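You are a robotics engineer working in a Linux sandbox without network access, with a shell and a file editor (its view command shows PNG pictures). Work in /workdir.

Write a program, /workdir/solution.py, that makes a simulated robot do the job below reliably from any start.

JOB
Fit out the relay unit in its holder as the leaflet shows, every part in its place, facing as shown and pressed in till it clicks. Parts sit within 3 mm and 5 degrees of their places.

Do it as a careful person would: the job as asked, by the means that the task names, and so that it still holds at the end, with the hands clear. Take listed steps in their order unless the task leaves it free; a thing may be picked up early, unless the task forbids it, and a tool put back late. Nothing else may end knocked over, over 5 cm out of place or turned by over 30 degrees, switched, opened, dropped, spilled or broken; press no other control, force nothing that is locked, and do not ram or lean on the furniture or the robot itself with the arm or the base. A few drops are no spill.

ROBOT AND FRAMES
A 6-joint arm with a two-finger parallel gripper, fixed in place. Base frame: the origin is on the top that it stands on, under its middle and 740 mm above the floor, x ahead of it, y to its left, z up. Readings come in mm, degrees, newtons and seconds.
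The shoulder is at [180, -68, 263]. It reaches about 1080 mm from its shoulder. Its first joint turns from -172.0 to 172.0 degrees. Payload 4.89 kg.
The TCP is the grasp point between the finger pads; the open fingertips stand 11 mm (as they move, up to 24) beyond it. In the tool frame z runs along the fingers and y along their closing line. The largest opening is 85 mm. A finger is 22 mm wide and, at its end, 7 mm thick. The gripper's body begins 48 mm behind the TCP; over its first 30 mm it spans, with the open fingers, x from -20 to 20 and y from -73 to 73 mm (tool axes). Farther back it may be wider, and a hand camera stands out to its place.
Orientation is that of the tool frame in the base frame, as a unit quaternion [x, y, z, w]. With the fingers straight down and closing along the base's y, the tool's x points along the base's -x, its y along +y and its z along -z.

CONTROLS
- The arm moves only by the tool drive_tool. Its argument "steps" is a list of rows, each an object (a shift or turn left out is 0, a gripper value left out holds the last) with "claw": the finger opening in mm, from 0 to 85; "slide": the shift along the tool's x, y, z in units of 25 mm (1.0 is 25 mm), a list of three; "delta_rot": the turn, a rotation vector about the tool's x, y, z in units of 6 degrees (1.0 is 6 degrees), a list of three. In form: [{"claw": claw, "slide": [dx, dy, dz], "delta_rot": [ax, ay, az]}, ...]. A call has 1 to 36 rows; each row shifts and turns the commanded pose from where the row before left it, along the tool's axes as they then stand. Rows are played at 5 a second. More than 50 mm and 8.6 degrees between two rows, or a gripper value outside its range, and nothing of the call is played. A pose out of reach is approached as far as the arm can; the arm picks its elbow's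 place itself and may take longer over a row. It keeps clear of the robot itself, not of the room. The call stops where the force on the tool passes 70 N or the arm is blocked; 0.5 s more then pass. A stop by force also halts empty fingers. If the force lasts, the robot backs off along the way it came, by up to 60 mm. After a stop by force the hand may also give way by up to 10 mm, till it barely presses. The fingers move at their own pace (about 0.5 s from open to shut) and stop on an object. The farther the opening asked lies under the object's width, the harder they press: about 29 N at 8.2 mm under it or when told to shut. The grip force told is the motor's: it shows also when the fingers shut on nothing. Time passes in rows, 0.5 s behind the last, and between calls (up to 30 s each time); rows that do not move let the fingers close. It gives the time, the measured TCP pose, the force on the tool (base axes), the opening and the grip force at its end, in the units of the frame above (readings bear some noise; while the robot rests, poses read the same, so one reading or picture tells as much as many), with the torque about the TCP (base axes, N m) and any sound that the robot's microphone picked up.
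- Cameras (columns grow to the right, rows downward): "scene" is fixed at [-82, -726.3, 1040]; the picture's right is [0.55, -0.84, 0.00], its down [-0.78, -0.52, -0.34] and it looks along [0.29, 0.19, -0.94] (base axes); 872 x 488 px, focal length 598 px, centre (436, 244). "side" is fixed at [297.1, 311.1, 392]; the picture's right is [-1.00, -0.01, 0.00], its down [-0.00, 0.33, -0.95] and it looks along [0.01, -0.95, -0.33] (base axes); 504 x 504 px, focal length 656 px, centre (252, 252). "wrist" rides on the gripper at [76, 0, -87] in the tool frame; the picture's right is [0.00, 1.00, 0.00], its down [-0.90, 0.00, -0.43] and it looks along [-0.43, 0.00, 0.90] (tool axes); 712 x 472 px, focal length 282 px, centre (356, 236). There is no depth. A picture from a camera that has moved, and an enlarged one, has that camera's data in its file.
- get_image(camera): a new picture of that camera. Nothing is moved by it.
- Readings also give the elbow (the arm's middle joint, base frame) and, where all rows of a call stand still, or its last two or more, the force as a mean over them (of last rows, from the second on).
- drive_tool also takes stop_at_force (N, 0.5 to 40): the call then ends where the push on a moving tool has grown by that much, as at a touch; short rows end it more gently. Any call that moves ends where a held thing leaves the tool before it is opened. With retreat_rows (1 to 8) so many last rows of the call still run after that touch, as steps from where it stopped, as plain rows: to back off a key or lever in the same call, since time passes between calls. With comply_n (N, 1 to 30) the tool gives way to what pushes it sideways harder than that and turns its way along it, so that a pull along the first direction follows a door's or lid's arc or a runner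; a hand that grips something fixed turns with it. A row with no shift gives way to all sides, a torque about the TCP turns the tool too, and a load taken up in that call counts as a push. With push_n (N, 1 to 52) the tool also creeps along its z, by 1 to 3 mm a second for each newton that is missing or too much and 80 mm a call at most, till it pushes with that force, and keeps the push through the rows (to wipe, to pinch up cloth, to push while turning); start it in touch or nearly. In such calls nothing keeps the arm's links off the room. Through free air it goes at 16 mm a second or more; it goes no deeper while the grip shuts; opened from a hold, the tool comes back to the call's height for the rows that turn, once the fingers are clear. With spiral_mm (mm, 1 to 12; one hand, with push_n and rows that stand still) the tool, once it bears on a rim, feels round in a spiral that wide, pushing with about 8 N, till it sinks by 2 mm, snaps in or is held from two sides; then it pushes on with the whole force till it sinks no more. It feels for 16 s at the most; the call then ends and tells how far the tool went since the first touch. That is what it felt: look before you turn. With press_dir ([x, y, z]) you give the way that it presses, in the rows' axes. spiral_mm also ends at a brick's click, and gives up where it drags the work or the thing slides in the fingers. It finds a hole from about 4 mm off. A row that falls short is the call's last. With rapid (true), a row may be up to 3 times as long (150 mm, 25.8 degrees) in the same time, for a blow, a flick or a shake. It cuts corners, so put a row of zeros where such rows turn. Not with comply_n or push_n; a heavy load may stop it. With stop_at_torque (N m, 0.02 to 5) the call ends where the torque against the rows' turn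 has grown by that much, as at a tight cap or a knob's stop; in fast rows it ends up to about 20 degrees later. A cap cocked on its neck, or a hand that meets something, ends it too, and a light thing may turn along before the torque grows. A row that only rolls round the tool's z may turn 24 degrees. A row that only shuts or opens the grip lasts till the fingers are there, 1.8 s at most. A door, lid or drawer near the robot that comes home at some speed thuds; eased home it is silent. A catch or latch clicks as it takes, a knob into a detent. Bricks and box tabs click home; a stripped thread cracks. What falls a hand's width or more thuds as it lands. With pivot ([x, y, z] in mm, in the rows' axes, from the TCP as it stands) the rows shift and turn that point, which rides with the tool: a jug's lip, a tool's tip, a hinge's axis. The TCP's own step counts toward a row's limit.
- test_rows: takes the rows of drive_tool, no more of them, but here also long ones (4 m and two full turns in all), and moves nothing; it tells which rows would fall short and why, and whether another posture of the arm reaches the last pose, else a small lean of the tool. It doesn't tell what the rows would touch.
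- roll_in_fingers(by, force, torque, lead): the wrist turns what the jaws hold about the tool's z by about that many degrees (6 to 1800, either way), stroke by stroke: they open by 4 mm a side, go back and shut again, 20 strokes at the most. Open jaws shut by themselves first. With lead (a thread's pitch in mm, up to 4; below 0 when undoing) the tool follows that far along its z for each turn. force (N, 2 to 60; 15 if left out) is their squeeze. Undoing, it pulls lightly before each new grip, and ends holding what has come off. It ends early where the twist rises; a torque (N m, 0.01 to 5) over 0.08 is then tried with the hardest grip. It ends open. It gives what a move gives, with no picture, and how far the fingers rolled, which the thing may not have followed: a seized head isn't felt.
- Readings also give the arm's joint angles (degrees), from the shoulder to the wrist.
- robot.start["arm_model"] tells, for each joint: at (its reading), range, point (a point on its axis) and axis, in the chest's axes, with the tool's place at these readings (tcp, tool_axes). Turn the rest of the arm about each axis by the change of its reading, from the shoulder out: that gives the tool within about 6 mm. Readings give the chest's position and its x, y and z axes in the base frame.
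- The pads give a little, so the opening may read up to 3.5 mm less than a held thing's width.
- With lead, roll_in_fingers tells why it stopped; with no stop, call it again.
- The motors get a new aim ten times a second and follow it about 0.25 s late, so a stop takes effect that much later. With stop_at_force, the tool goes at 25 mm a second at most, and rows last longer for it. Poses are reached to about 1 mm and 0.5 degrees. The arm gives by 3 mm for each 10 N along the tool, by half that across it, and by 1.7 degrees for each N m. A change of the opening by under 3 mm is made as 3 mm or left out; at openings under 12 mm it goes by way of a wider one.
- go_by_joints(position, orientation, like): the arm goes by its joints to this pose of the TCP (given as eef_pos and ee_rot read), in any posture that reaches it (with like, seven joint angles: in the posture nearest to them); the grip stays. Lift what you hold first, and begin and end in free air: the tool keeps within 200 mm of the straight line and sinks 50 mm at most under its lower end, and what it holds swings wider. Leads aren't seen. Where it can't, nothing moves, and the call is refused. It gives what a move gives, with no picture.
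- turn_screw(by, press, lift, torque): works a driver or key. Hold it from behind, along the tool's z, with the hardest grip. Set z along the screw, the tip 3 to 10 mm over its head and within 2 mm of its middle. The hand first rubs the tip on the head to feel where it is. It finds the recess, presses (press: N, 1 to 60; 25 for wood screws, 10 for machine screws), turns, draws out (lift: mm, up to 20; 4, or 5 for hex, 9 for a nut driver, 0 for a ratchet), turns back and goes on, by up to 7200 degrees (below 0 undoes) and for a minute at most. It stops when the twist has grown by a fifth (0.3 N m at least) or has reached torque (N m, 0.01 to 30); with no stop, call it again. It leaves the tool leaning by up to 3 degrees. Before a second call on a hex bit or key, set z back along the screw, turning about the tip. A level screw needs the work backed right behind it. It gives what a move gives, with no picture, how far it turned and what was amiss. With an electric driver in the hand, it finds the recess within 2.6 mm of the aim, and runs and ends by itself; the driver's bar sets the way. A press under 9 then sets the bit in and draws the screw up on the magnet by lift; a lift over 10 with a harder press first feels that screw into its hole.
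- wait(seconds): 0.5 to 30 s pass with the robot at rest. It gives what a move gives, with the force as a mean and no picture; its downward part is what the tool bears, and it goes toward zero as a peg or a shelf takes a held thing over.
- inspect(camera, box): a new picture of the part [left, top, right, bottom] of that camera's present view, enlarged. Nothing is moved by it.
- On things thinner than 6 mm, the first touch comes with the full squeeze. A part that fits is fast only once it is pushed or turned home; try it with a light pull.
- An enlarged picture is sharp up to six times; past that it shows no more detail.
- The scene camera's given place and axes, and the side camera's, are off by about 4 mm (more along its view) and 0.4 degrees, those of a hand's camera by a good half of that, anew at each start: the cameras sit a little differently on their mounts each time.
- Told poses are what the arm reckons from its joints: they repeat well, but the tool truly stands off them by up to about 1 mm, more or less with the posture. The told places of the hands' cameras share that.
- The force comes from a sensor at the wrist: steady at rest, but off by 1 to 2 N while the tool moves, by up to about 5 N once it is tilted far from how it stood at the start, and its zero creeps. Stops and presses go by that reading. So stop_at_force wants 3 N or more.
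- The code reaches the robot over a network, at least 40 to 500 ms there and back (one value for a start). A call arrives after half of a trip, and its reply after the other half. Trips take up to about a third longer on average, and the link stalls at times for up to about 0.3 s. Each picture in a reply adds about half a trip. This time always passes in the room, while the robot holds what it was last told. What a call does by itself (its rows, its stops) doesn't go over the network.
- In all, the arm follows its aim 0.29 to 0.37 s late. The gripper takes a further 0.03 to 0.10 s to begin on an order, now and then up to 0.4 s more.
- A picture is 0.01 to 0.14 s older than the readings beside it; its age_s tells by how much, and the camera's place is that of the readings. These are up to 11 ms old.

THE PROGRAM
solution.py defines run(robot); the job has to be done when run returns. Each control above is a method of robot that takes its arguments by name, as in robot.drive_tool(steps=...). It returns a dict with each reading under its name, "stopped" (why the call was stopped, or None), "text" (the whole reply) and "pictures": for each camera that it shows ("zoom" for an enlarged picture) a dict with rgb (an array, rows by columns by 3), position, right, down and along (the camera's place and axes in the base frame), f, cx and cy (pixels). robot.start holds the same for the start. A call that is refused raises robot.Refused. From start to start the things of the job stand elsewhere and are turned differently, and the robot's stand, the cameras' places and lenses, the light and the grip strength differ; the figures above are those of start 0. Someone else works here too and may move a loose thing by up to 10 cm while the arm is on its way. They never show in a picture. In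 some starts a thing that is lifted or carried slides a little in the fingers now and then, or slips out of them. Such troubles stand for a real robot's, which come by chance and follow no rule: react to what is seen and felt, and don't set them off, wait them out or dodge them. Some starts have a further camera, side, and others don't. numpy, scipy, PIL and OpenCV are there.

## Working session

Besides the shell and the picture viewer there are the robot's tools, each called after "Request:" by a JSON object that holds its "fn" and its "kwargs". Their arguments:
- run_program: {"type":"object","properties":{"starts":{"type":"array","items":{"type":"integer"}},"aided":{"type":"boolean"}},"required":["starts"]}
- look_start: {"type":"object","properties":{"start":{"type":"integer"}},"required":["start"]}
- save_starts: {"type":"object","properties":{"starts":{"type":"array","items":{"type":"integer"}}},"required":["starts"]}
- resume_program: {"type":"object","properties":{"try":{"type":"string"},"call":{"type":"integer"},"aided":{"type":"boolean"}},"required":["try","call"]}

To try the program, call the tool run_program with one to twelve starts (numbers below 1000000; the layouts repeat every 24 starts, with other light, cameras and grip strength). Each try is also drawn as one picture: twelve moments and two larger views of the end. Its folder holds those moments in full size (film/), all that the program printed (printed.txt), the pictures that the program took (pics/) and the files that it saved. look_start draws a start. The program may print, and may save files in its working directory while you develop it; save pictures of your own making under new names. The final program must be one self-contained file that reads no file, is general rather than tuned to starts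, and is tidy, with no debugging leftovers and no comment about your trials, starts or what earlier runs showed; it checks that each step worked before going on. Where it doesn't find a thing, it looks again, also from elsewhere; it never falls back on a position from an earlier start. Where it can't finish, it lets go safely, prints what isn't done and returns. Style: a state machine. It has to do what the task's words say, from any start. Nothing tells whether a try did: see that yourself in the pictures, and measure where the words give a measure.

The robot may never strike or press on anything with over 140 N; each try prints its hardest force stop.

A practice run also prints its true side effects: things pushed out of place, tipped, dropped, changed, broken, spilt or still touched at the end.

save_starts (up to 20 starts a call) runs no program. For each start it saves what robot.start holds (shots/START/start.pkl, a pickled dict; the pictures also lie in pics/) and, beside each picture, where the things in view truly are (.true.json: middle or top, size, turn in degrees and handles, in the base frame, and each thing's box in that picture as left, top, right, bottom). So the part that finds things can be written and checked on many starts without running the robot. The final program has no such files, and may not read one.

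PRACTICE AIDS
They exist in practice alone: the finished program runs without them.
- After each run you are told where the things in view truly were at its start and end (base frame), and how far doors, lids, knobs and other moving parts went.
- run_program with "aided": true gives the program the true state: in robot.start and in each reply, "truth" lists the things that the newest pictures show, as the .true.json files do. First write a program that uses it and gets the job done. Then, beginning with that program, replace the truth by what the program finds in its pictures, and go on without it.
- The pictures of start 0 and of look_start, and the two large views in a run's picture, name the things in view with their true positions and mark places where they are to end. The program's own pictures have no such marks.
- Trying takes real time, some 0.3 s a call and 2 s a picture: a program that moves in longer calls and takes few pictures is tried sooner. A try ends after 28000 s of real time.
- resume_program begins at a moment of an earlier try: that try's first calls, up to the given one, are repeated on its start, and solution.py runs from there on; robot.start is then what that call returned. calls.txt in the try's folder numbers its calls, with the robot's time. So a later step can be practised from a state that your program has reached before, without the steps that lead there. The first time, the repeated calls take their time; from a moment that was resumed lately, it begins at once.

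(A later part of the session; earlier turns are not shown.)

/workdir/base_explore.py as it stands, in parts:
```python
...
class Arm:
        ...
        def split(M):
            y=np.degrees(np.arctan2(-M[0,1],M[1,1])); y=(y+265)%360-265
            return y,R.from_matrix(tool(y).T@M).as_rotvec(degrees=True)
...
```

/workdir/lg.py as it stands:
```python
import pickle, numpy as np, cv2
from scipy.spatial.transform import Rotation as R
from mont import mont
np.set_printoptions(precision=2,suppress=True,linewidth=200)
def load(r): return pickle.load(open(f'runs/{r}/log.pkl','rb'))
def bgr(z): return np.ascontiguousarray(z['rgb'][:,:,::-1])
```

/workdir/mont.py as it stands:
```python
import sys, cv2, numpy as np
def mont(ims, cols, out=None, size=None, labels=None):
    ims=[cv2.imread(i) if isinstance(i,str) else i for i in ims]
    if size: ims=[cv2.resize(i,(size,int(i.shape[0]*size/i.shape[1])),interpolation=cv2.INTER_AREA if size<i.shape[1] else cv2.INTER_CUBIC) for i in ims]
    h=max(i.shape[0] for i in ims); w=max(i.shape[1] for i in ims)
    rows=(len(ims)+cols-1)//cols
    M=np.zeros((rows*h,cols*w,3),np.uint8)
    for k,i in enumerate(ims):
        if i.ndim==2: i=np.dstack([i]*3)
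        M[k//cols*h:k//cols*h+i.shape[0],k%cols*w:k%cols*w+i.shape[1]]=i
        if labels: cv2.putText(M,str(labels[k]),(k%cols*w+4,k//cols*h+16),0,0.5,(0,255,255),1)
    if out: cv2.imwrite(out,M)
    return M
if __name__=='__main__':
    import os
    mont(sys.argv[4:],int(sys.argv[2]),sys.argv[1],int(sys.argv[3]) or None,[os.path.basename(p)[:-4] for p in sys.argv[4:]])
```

View /workdir/v/a.png

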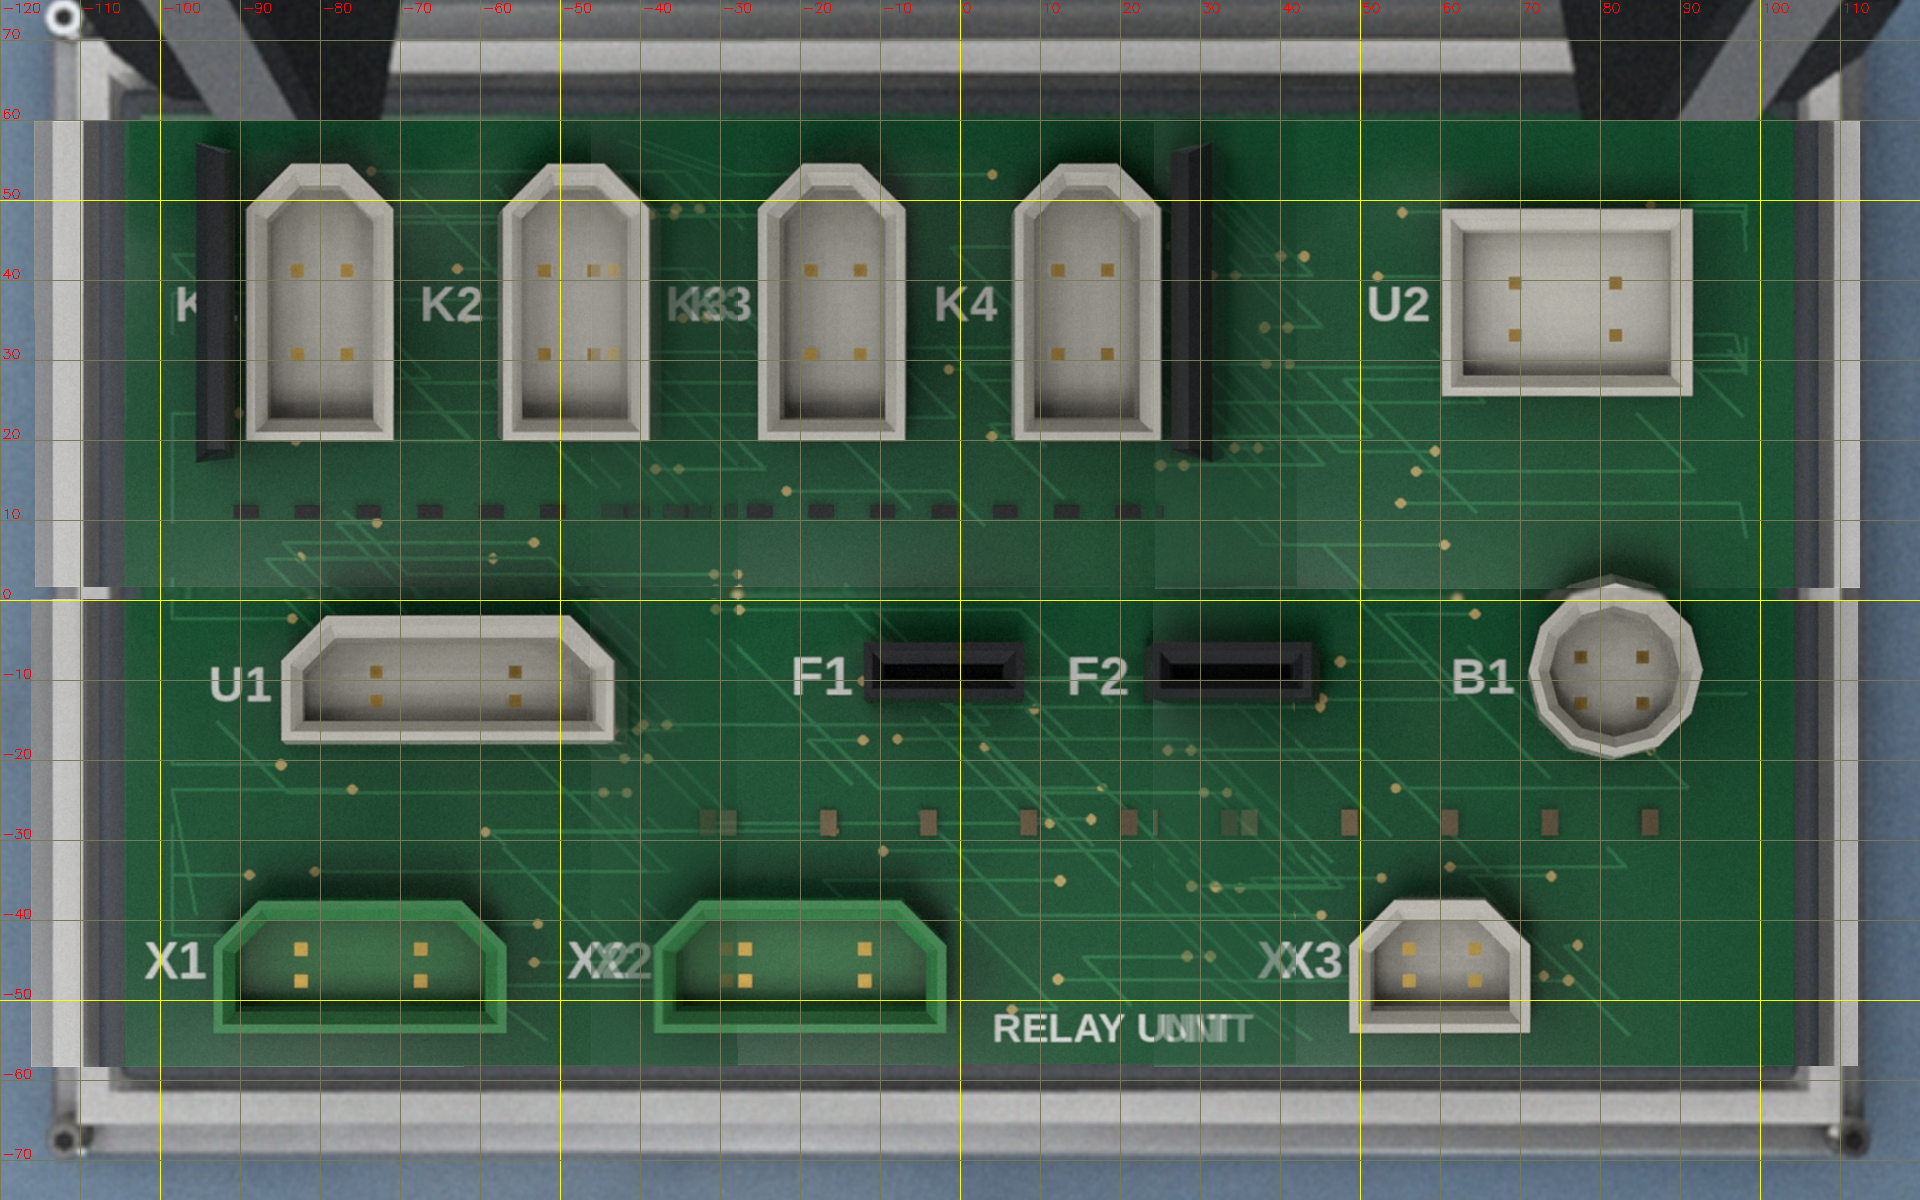

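Request:
{"fn": "run_program", "kwargs": {"starts": [1], "aided": true}}

```text
start 1: the program ran to its end; ended at 17 s after 137 calls; force stops 0; side effects: none; picture: runs/009_start1/film.png
truly, at the start (base frame, mm): power relay middle [177.0, -361.0, 18.0], turned -66.0 degrees; power relay middle [149.0, -276.0, 18.0], turned -82.0 degrees; power relay middle [243.0, -340.0, 18.0], turned -58.0 degrees; power relay middle [216.0, -254.0, 18.0], turned -77.0 degrees; blade fuse middle [218.0, -845.0, 17.0], turned -90.0 degrees; blade fuse middle [218.0, -895.0, 17.0], turned -90.0 degrees; terminal block middle [276.0, -825.0, 16.0], turned -82.0 degrees; terminal block middle [276.0, -915.0, 16.0], turned -96.0 degrees; supply block middle [331.0, -825.0, 16.0], turned -98.0 degrees; processor module middle [331.0, -910.0, 13.0], turned -85.0 degrees; heat sink middle [383.0, -825.0, 17.0], turned -78.0 degrees; buzzer middle [383.0, -910.0, 14.0], turned -90.0 degrees; relay guard middle [303.0, -274.0, 21.0], turned -70.0 degrees; relay unit middle [273.0, -600.0, 18.0], turned -90.0 degrees; relay kit tray middle [234.0, -296.0, 6.0], turned -72.0 degrees
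truly, at the end (base frame, mm): power relay middle [177.0, -361.0, 18.0], turned -66.0 degrees; power relay middle [149.0, -276.0, 18.0], turned -82.0 degrees; power relay middle [243.0, -340.0, 18.0], turned -58.0 degrees; power relay middle [216.0, -254.0, 18.0], turned -77.0 degrees; blade fuse middle [218.0, -845.0, 17.0], turned -90.0 degrees; blade fuse middle [218.0, -895.0, 17.0], turned -90.0 degrees; terminal block middle [276.0, -825.0, 16.0], turned -82.0 degrees; terminal block middle [276.0, -915.0, 16.0], turned -96.0 degrees; supply block middle [331.0, -825.0, 16.0], turned -98.0 degrees; processor module middle [331.0, -910.0, 13.0], turned -85.0 degrees; heat sink middle [383.0, -825.0, 17.0], turned -78.0 degrees; buzzer middle [383.0, -910.0, 14.0], turned -90.0 degrees; relay guard middle [303.0, -274.0, 21.0], turned -70.0 degrees; relay kit tray middle [234.0, -296.0, 6.0], turned -72.0 degrees; relay unit middle [273.0, -600.0, 18.0], turned -90.0 degrees; leaflet middle [533.0, -491.0, 133.0], turned -100.0 degrees
 short by 5.0 mm and 0.0 degrees; no clear posture reaches the last pose from here; it does with the tool turned by [-13.0, 8.0, 0.0] degrees about 
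222 -203 0 10 every row is in reach
222 -203 0 20 every row is in reach
222 -203 0 30 every row is in reach
222 -203 0 40 every row is in reach
222 -203 -180 0 would fall short: row 29, 30, 31, 32, 33 (row 29: the arm would meet the robot's body; short by 4.0 mm and 0.0 degrees; no clear posture reaches the last pose from here; it does with the tool turned by [13.0, -8.0, 0.0] degrees ab
222 -203 -180 -10 every row is in reach
222 -203 -180 -20 every row is in reach
222 -203 -180 -30 every row is in reach
222 -203 -180 -40 every row is in reach
222 -203 -90 0 would fall short: row 17, 18, 19, 20, 21 (row 17: the arm would meet the robot's body; short by 4.0 mm and 0.0 degrees; no clear posture reaches the last pose from here; it does with the tool turned by [8.0, 13.0, 0.0] degrees abo
222 -203 -90 10 would fall short: row 22, 23 (row 22: the arm would meet the robot's body; short by 9.0 mm and 0.0 degrees; no clear posture reaches the last pose from here; it does with the tool turned by [7.0, 13.0, 3.0] degrees about the base 
222 -203 -90 20 would fall short: row 23, 24 (row 23: the arm would meet the robot's body; short by 15.0 mm and 0.0 degrees; no clear posture reaches the last pose from here; it does with the tool turned by [-4.0, 14.0, 4.0] degrees about the bas
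222 -203 -90 30 would fall short: row 23, 24, 25 (row 23: the arm would meet the robot's body; short by 7.0 mm and 0.0 degrees; no clear posture reaches the last pose from here; it does with the tool turned by [13.0, 22.0, 15.0] degrees about the
222 -203 -90 40 would fall short: row 24, 25, 26, 27 (row 24: the arm would meet the robot's body; short by 5.0 mm and 0.0 degrees; no clear posture reaches the last pose from here; it does with the tool turned by [12.0, 20.0, 19.0] degrees about
215 -235 0 0 every row is in reach
215 -235 0 10 every row is in reach
215 -235 0 20 every row is in reach
215 -235 0 30 every row is in reach
215 -235 0 40 every row is in reach
215 -235 -180 0 every row is in reach
215 -235 -180 -10 every row is in reach
215 -235 -180 -20 every row is in reach
215 -235 -180 -30 every row is in reach
215 -235 -180 -40 every row is in reach
215 -235 -90 0 every row is in reach
215 -235 -90 10 every row is in reach
215 -235 -90 20 every row is in reach
215 -235 -90 30 every row is in reach
215 -235 -90 40 every row is in reach
```

```bash
cd /workdir; sed -n 2,3p runs/009_start1/printed.txt | cut -c1-900; tail -n +3 runs/009_start1/printed.txt | sed -E 's/would fall short: row [0-9, ]+\(row [0-9]+: /X /; s/; no clear.*//; s/every row is in reach/ok/; s/the arm would meet the robot.s body/body/' | cut -c1-60 | paste - - - - - | column -t -s$'\t' | cut -c1-260
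```

```text
{'stopped': None, 'text': "would fall short: row 6, 7, 8, 9, 10, 11 (row 6: the arm would meet the robot's body; short by 9.0 mm and 0.0 degrees; no clear posture reaches the last pose from here; it does with the tool turned by [-11.0, 11.0, 0.0] degrees about the base axes)", 'would fall short': "row 6, 7, 8, 9, 10, 11 (row 6: the arm would meet the robot's body; short by 9.0 mm and 0.0 degrees; no clear posture reaches the last pose from here; it does with the tool turned by [-11.0, 11.0, 0.0] degrees about the base axes)", 'truth': [{'name': 'power relay', 'centre': [177.0, -361.0, 18.0], 'size': [13.0, 29.0, 27.0], 'yaw': -66.0, 'tilt': 0, 'foot_top_z': [4.0, 31.0]}, {'name': 'power relay', 'centre': [149.0, -276.0, 18.0], 'size': [13.0, 29.0, 27.0], 'yaw': -82.0, 'tilt': 0, 'foot_top_z': [4.0, 31.0]}, {'name': 'power relay', 'centre': [243.0, -340.0, 18.0], 'size': [13.0, 29.0, 27.0
161 -231 0 0 would fall short: row 7, 8, 9, 10, 11 (row 7: the arm would meet the robot's body; short by 15.0 mm and 0.0 degrees; no clear posture reaches the last pose from here; it does with the tool turned by [-10.0, 11.0, 0.0] degrees aboubash: column: command not found
```

```bash
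cd /workdir; python3 - <<'EOF'
import re
rows={}
for l in open('runs/009_start1/printed.txt').read().split('\n')[2:]:
    m=re.match(r'(\d+) (-\d+) (-?\d+) (-?\d+) (.*)',l)
    if not m: continue
    t=m[5]
    r='ok' if 'every' in t else 'X%d:%s'%(len(re.search(r'short: row ([0-9, ]+)',t)[1].split(',')),re.search(r'\(row \d+: ([^;]*)',t)[1][-12:])
    rows.setdefault((m[1],m[2],m[3]),[]).append('%-18s'%r)
for k,v in rows.items(): print('%-24s'%' '.join(k),*v)
EOF
```

```text
161 -231 0               X5:robot's body    X1:robot's body    ok                 ok                 ok                
161 -231 -180            X5:robot's body    X1:robot's body    ok                 ok                 ok                
161 -231 -90             X5:robot's body    ok                 ok                 ok                 ok                
192 -183 0               X7:robot's body    X3:robot's body    ok                 ok                 ok                
192 -183 -180            X8:robot's body    X3:robot's body    ok                 ok                 ok                
192 -183 -90             X7:robot's body    X5:robot's body    X5:robot's body    X5:robot's body    X6:robot's body   
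169 -220 0               X6:robot's body    ok                 ok                 ok                 ok                
169 -220 -180            X6:robot's body    ok                 ok                 ok                 ok                
169 -220 -90             X6:robot's body    X5:robot's body    X5:robot's body    X5:robot's body    X6:robot's body   
186 -200 0               X7:robot's body    X1:robot's body    ok                 ok                 ok                
186 -200 -180            X7:robot's body    X1:robot's body    ok                 ok                 ok                
186 -200 -90             X7:robot's body    X5:robot's body    X5:robot's body    X5:robot's body    X6:robot's body   
149 -276 0               X2:robot's body    X2:robot's body    X2:robot's body    ok                 ok                
149 -276 -180            X2:robot's body    X2:robot's body    X2:robot's body    ok                 ok                
149 -276 -90             ok                 ok                 ok                 ok                 ok                
147 -252 0               X5:robot's body    X5:robot's body    X5:robot's body    X5:robot's body    X6:robot's body   
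147 -252 -180            X5:robot's body    X5:robot's body    X5:robot's body    X5:robot's body    X6:robot's body   
147 -252 -90             X4:robot's body    ok                 ok                 ok                 ok                
159 -309 0               ok                 ok                 ok                 ok                 ok                
159 -309 -180            ok                 ok                 ok                 ok                 ok                
159 -309 -90             ok                 ok                 ok                 ok                 ok                
222 -203 0               X5:robot's body    ok                 ok                 ok                 ok                
222 -203 -180            X5:robot's body    ok                 ok                 ok                 ok                
222 -203 -90             X5:robot's body    X2:robot's body    X2:robot's body    X3:robot's body    X4:robot's body   
215 -235 0               ok                 ok                 ok                 ok                 ok                
215 -235 -180            ok                 ok                 ok                 ok                 ok                
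215 -235 -90             ok                 ok                 ok                 ok                 ok                
```

```bash
mkdir -p /workdir/src; cd /workdir; cat > src/a_geometry.py <<'EOF'
import cv2
import numpy as np
from scipy.spatial.transform import Rotation


# --------------------------------------------------------------------------------------
# Poses (4 x 4 matrices; mm and degrees)
# --------------------------------------------------------------------------------------

UP = np.array([0.0, 0.0, 1.0])


def turn(vector):
    return Rotation.from_rotvec(np.asarray(vector, float), degrees=True).as_matrix()


def turn_of(matrix):
    return Rotation.from_matrix(matrix[:3, :3]).as_rotvec(degrees=True)


def pose(place=(0, 0, 0), axes=None):
    result = np.eye(4)
    result[:3, 3] = place
    if axes is not None:
        result[:3, :3] = axes
    return result


def flat_pose(x, y, z, yaw):
    return pose((x, y, z), turn((0, 0, yaw)))


def inverse(frame):
    return pose(-frame[:3, :3].T @ frame[:3, 3], frame[:3, :3].T)


def carry(frame, points):
    return np.asarray(points, float) @ frame[:3, :3].T + frame[:3, 3]


def shifted(frame, by):
    return pose(frame[:3, 3] + by, frame[:3, :3])


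def nudged(frame, step):
    """The frame shifted by step[:3] and turned about its origin by step[3:] (outer axes)."""
    return pose(frame[:3, 3] + step[:3], turn(step[3:]) @ frame[:3, :3])


def unit(vectors):
    vectors = np.asarray(vectors, float)
    return vectors / np.maximum(np.linalg.norm(vectors, axis=-1, keepdims=True), 1e-9)


def heading(vector):
    return np.degrees(np.arctan2(vector[1], vector[0]))


def wrapped(angle):
    return (angle + 180.0) % 360.0 - 180.0


def apart(a, b):
    """Distance and angle between two poses."""
    return np.linalg.norm(a[:3, 3] - b[:3, 3]), np.linalg.norm(turn_of(inverse(a) @ b))


# --------------------------------------------------------------------------------------
# Shapes: unions of convex solids, with the edges and faces that a camera sees of them
# --------------------------------------------------------------------------------------

def rectangle(width, depth, x=0.0, y=0.0):
    return np.array([(-1, -1), (1, -1), (1, 1), (-1, 1)]) * (width / 2, depth / 2) + (x, y)


def keyed(width, depth, cut, x=0.0, y=0.0):
    """A rectangle with its two rear corners cut off."""
    w, d = width / 2, depth / 2
    outline = [(-w, -d), (w, -d), (w, d - cut), (w - cut, d), (cut - w, d), (-w, d - cut)]
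    return np.array(outline) + (x, y)


def circle(diameter, x=0.0, y=0.0, corners=24):
    angles = np.arange(corners) * 2 * np.pi / corners
    return np.c_[np.cos(angles), np.sin(angles)] * diameter / 2 + (x, y)


class Solid:
    """An upright convex prism; fillet is the radius of its edges."""

    def __init__(self, outline, bottom, top, paint, fillet=0.0, top_outline=None):
        n = len(outline)
        upper = outline if top_outline is None else top_outline
        self.paint, self.fillet = paint, fillet
        self.corners = np.r_[np.c_[outline, np.full(n, bottom)], np.c_[upper, np.full(n, top)]]
        self.faces = [list(range(n))[::-1], list(range(n, 2 * n))]
        self.faces += [[i, (i + 1) % n, n + (i + 1) % n, n + i] for i in range(n)]
        rings = [self.corners[face] for face in self.faces]
        self.normals = unit([np.cross(r[1] - r[0], r[2] - r[1]) for r in rings])
        self.offsets = np.array([normal @ r[0] for normal, r in zip(self.normals, rings)])
        self.edges = []
        for i in range(n):
            j = (i + 1) % n
            self.edges += [(i, j, 0, 2 + i), (n + i, n + j, 1, 2 + i), (j, n + j, 2 + i, 2 + j)]

    def hides(self, eye, points, margin):
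        """Which points lie behind this solid, grown by margin, as seen from eye."""
        start = self.normals @ eye - self.offsets - margin
        rate = (points - eye) @ self.normals.T
        rate = np.where(np.abs(rate) < 1e-9, 1e-9, rate)
        along = -start / rate
        enter = np.where(rate < 0, along, 0.0).max(axis=1)
        leave = np.where(rate > 0, along, 1.0).min(axis=1)
        return enter < np.minimum(leave, 1.0)


class Mark:
    """A flat patch on a face: a label, a hole, a screw head."""

    def __init__(self, corners, normal, paint):
        self.corners, self.normal, self.paint = np.array(corners, float), np.array(normal, float), paint


def top_mark(outline, z, paint):
    return Mark(np.c_[outline, np.full(len(outline), z)], UP, paint)


def front_mark(outline, y, paint):
    return Mark(np.c_[outline[:, 0], np.full(len(outline), y), outline[:, 1]], (0, -1, 0), paint)


class Shape:
    """Solids and marks, sampled along their edges."""

    def __init__(self, solids, marks=(), spacing=1.0, counts=None):
        self.solids, self.marks = list(solids), list(marks)
        lines = []
        for number, solid in enumerate(self.solids):
            for i, j, a, b in solid.edges:
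                lines.append((solid.corners[i], solid.corners[j], solid.normals[a], solid.normals[b],
                              solid.fillet, number))
        for mark in self.marks:
            for a, b in zip(mark.corners, np.roll(mark.corners, -1, axis=0)):
                lines.append((a, b, mark.normal, mark.normal, 0.0, -1))
        rows = []
        self.counts = counts or [max(1, int(np.linalg.norm(l[1] - l[0]) / spacing)) for l in lines]
        for number, ((a, b, n1, n2, fillet, owner), count) in enumerate(zip(lines, self.counts)):
            length = np.linalg.norm(b - a)
            rim = min(0.5, (fillet + 0.3) / length)
            for t in rim + (1 - 2 * rim) * (np.arange(count) + 0.5) / count:
                rows.append(np.r_[a + (b - a) * t, (b - a) / length, n1, n2, fillet, owner, number])
        rows = np.array(rows)
        self.points, self.runs, self.left, self.right = (rows[:, k:k + 3] for k in (0, 3, 6, 9))
        self.fillets, self.owners, self.lines = rows[:, 12], rows[:, 13].astype(int), rows[:, 14].astype(int)
        self.bend = np.sum(self.left * self.right, axis=1)

    def hidden(self, eye, points, owners):
        result = np.zeros(len(points), bool)
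        for number, solid in enumerate(self.solids):
            result |= solid.hides(eye, points, -0.04) & (owners != number)
        return result

    def seen_edges(self, eye):
        """Index, place and 'is on the outline' of the edge samples that show from eye."""
        sight = unit(eye - self.points)
        left, right = np.sum(sight * self.left, axis=1), np.sum(sight * self.right, axis=1)
        outline = (left > 0) != (right > 0)
        crease = (np.minimum(left, right) > 0.12) & (self.bend < 0.9)
        mark = (self.owners < 0) & (left > 0.25)
        middle = unit(self.left + self.right)
        grazing = unit(np.cross(sight, self.runs))
        grazing *= np.sign(np.sum(grazing * middle, axis=1))[:, None]
        core = self.points - self.fillets[:, None] * (self.left + self.right) / (1 + self.bend)[:, None]
        points = core + self.fillets[:, None] * np.where(outline[:, None], grazing, middle)
        index = np.flatnonzero(outline | crease | mark)
        index = index[~self.hidden(eye, self.points[index], self.owners[index])]
        return index, points[index], outline[index]
EOF
cat > fitdims.py <<'EOF'
from lg import *
import sys
exec(open('src/a_geometry.py').read())
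from scipy.optimize import least_squares
from scipy.ndimage import map_coordinates
def campose(z,m):
    M=np.c_[z['right'],z['down'],z['along']]; U,_,V=np.linalg.svd(M)
    return pose(z['position'],U@V)@pose(m[:3],turn(m[3:6]))
def proj(z,C,P):
    d=carry(inverse(C),P); return d[:,:2]/d[:,2:]*z['f']+(z['cx'],z['cy'])
def prep(z):
    if 'im' not in z: z['im']=cv2.GaussianBlur(np.sqrt(z['rgb'].astype(np.float32)+4),(0,0),0.8)
    return z['im']
def measure(z,uv,tan,reach):
    nrm=np.c_[-tan[:,1],tan[:,0]]
    s=np.arange(-reach-2,reach+2.01,0.5); im=prep(z); prof=0
    for t in (-3,-1.5,0,1.5,3):
        p=uv[:,None]+nrm[:,None]*s[None,:,None]+tan[:,None]*t-0.5
        prof=prof+cv2.remap(im,p[...,0].astype(np.float32),p[...,1].astype(np.float32),cv2.INTER_LINEAR,borderMode=cv2.BORDER_REPLICATE)/5
    g=np.linalg.norm(prof[:,4:]-prof[:,:-4],axis=2); s=s[2:-2]
    peak=(g[:,1:-1]>=g[:,:-2])&(g[:,1:-1]>g[:,2:])
    val=np.where(peak,np.minimum(g[:,1:-1],1.5)*np.exp(-0.5*(s[1:-1]/(0.6*reach))**2),0)
    k=val.argmax(1)+1; i=np.arange(len(k))
    a,b,c=g[i,k-1],g[i,k],g[i,k+1]
    off=s[k]+0.25*(a-c)/np.minimum(a-2*b+c,-1e-6)
    ok=(val.max(1)>0)&(b>0.25)&(uv[:,0]>5)&(uv[:,1]>5)&(uv[:,0]<707)&(uv[:,1]<467)
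    return uv+nrm*off[:,None],nrm,np.where(ok,np.minimum(b,1),0)
def overlay(z,C,shape,T,color=(0,0,255),im=None,sc=1):
    im=cv2.resize(bgr(z),None,fx=sc,fy=sc,interpolation=cv2.INTER_CUBIC) if im is None else im
    idx,P,ol=shape.seen_edges(carry(inverse(T),C[:3,3]))
    for (u,v),o in zip(proj(z,C,carry(T,P))*sc,ol): cv2.circle(im,(int((u-.5)*16),int((v-.5)*16)),12,color if o else (255,0,255),-1,cv2.LINE_AA,4)
    return im
def fit(items,par,free,reaches,prior=3.0,verbose=True,cw=0.3):
    """items: list of (builder(par,counts)->shape, posefn(par)->T, views, mountfn(par))"""
    par=dict(par); p0=dict(par)
    for reach in reaches:
        obs=[]
        for b,pf,views,mf in items:
            sh=b(par,None); T=pf(par); O=[]
            for z in views:
                C=campose(z,mf(par,z)); eye=carry(inverse(T),C[:3,3])
                idx,P,ol=sh.seen_edges(eye); uv=proj(z,C,carry(T,P)); tan=unit(proj(z,C,carry(T,P+sh.runs[idx]*.1))-uv)
                sc=z['f']/np.linalg.norm(eye-P,axis=1).mean()
                q,n,w=measure(z,uv,tan,max(2,reach*sc)); w=w*np.where(ol|(sh.owners[idx]<0)|(sh.fillets[idx]==0),1,cw)
                O.append((idx,P-sh.points[idx],q,n,w,sc))
            obs.append((sh.counts,O))
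        def res(x):
            pp=dict(par); pp.update(zip(free,x)); out=[]
            for (b,pf,views,mf),(cn,O) in zip(items,obs):
                sh=b(pp,cn); T=pf(pp)
                for z,(idx,dP,q,n,w,sc) in zip(views,O):
                    out.append(((proj(z,campose(z,mf(pp,z)),carry(T,sh.points[idx]+dP))-q)*n).sum(1)/sc)
            return np.concatenate(out)
        W=np.concatenate([o[4] for _,O in obs for o in O])
        x=np.array([par[k] for k in free],float); r=res(x)
        J=np.array([(res(x+np.eye(len(x))[i]*0.01)-r)/0.01 for i in range(len(x))]).T
        dx=np.zeros(len(x)); pr=np.array([0.1 if k[0]=='_' else prior for k in free]); x0=np.array([p0[k] for k in free])
        for it in range(8):
            e=r+J@dx; w=W/(1+(e/(0.25*reach))**2)/0.3**2
            H=J.T@(J*w[:,None])+np.diag(1/pr**2); dx=-np.linalg.solve(H,J.T@(w*r)+(x-x0)/pr**2)
        par.update(zip(free,x+dx))
        if verbose: print('reach',reach,'n',(W>0).sum(),'med',np.median(abs(e[W>0])).round(3),'step',abs(dx).max().round(2))
    return par
EOF
cat > fitboard.py <<'EOF'
from fitdims import *
L,X,m=pickle.load(open('ba.pkl','rb'))
par=dict(x=273.1,y=-600,yaw=-90,m0=m[0],m1=m[1],m2=m[2],m3=m[3],m4=m[4],m5=m[5],pcb=19.5,
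 kz=26.7,kw=18.3,kd=34.4,kc=5.6,kv=37.2,k1=-80,k2=-48,k3=-16,k4=16,
 uz=26,uw=41.6,ud=16,uc=5.6,uu=-64,uv=-10,
 hz=25,hw=31.6,hd=23.6,hu=76,hv=37.2,
 bz=26,bw=22,bu=82,bv=-8.8,
 xz=26.5,xw=36.6,xd=16.6,xc=5.6,x1=-75,x2=-20,xv=-45.8,
 sz=26.5,sw=22.6,sd=16.6,sc=5.6,su=60,sv=-45.8,
 fz=26,fw=19.6,fd=7,f1=-2,f2=34,fv=-8.8,
 rz=31,rw=4.5,rd=39,r1=-93,r2=29,rv=37.2,rtw=2,rtd=36,rm=28)
def board(p,counts):
    S=[Solid(keyed(p['kw'],p['kd'],p['kc'],p['k%d'%i],p['kv']),p['pcb'],p['kz'],'w') for i in (1,2,3,4)]
    S+=[Solid(keyed(p['uw'],p['ud'],p['uc'],p['uu'],p['uv']),p['pcb'],p['uz'],'w'),Solid(rectangle(p['hw'],p['hd'],p['hu'],p['hv']),p['pcb'],p['hz'],'w'),
        Solid(circle(p['bw'],p['bu'],p['bv'],12),p['pcb'],p['bz'],'w'),Solid(keyed(p['sw'],p['sd'],p['sc'],p['su'],p['sv']),p['pcb'],p['sz'],'w')]
    S+=[Solid(keyed(p['xw'],p['xd'],p['xc'],p['x%d'%i],p['xv']),p['pcb'],p['xz'],'g') for i in (1,2)]
    S+=[Solid(rectangle(p['fw'],p['fd'],p['f%d'%i],p['fv']),p['pcb'],p['fz'],'k') for i in (1,2)]
    S+=[Solid(rectangle(p['rw'],p['rd'],p['r%d'%i],p['rv']),p['pcb'],p['rm'],'k') for i in (1,2)]
    S+=[Solid(rectangle(p['rw'],p['rd'],p['r%d'%i],p['rv']),p['rm'],p['rz'],'k',0,rectangle(p['rtw'],p['rtd'],p['r%d'%i],p['rv'])) for i in (1,2)]
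    return Shape(S,spacing=2.0,counts=counts)
pf=lambda p: flat_pose(p['x'],p['y'],0,p['yaw'])
for i,z in enumerate(L): z['i']=i; par.update({f'_{i}{k}':0 for k in 'xyz'})
mf=lambda p,z: np.array([p['m%d'%i] for i in range(6)])+[p[f"_{z['i']}x"],p[f"_{z['i']}y"],p[f"_{z['i']}z"],0,0,0]
if __name__=='__main__':
    free=[k for k in par if k not in('x','y','pcb') and k[0] not in 'm_']
    par=fit([(board,pf,L,mf)],par,free,[1.2,0.8,0.6,0.5,0.4])
    print({k:round(float(v),2) for k,v in par.items() if k[0]!='_'}); pickle.dump(par,open('board.pkl','wb'))
    mont([overlay(z,campose(z,mf(par,z)),board(par,None),pf(par)) for z in (L[12],L[14],L[18],L[20],L[24],L[26])],3,'v/a.png')
EOF
time python3 fitboard.py
```

```text
reach 1.2 n 13303 med 0.133 step 1.11
reach 0.8 n 13206 med 0.128 step 0.32
reach 0.6 n 12965 med 0.125 step 0.34
reach 0.5 n 13055 med 0.125 step 0.32
reach 0.4 n 12900 med 0.122 step 0.41
{'x': 273.1, 'y': -600.0, 'yaw': -89.97, 'm0': 2.33, 'm1': 0.1, 'm2': -2.72, 'm3': -0.04, 'm4': 0.02, 'm5': 0.02, 'pcb': 19.5, 'kz': 27.01, 'kw': 18.52, 'kd': 34.68, 'kc': 5.68, 'kv': 37.15, 'k1': -80.1, 'k2': -48.04, 'k3': -16.03, 'k4': 16.03, 'uz': 26.97, 'uw': 41.66, 'ud': 15.64, 'uc': 5.63, 'uu': -64.02, 'uv': -9.84, 'hz': 25.5, 'hw': 31.79, 'hd': 23.71, 'hu': 76.0, 'hv': 37.18, 'bz': 26.55, 'bw': 21.99, 'bu': 81.97, 'bv': -8.87, 'xz': 26.82, 'xw': 36.6, 'xd': 16.59, 'xc': 5.58, 'x1': -75.02, 'x2': -20.0, 'xv': -45.84, 'sz': 27.01, 'sw': 22.77, 'sd': 16.76, 'sc': 5.67, 'su': 59.99, 'sv': -45.85, 'fz': 26.94, 'fw': 19.98, 'fd': 6.88, 'f1': -2.02, 'f2': 33.97, 'fv': -8.86, 'rz': 29.94, 'rw': 4.64, 'rd': 39.15, 'r1': -92.67, 'r2': 28.79, 'rv': 36.79, 'rtw': 2.3, 'rtd': 36.68, 'rm': 27.85}
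real	0m14.742s
user	0m15.146s
sys	0m0.394s
```

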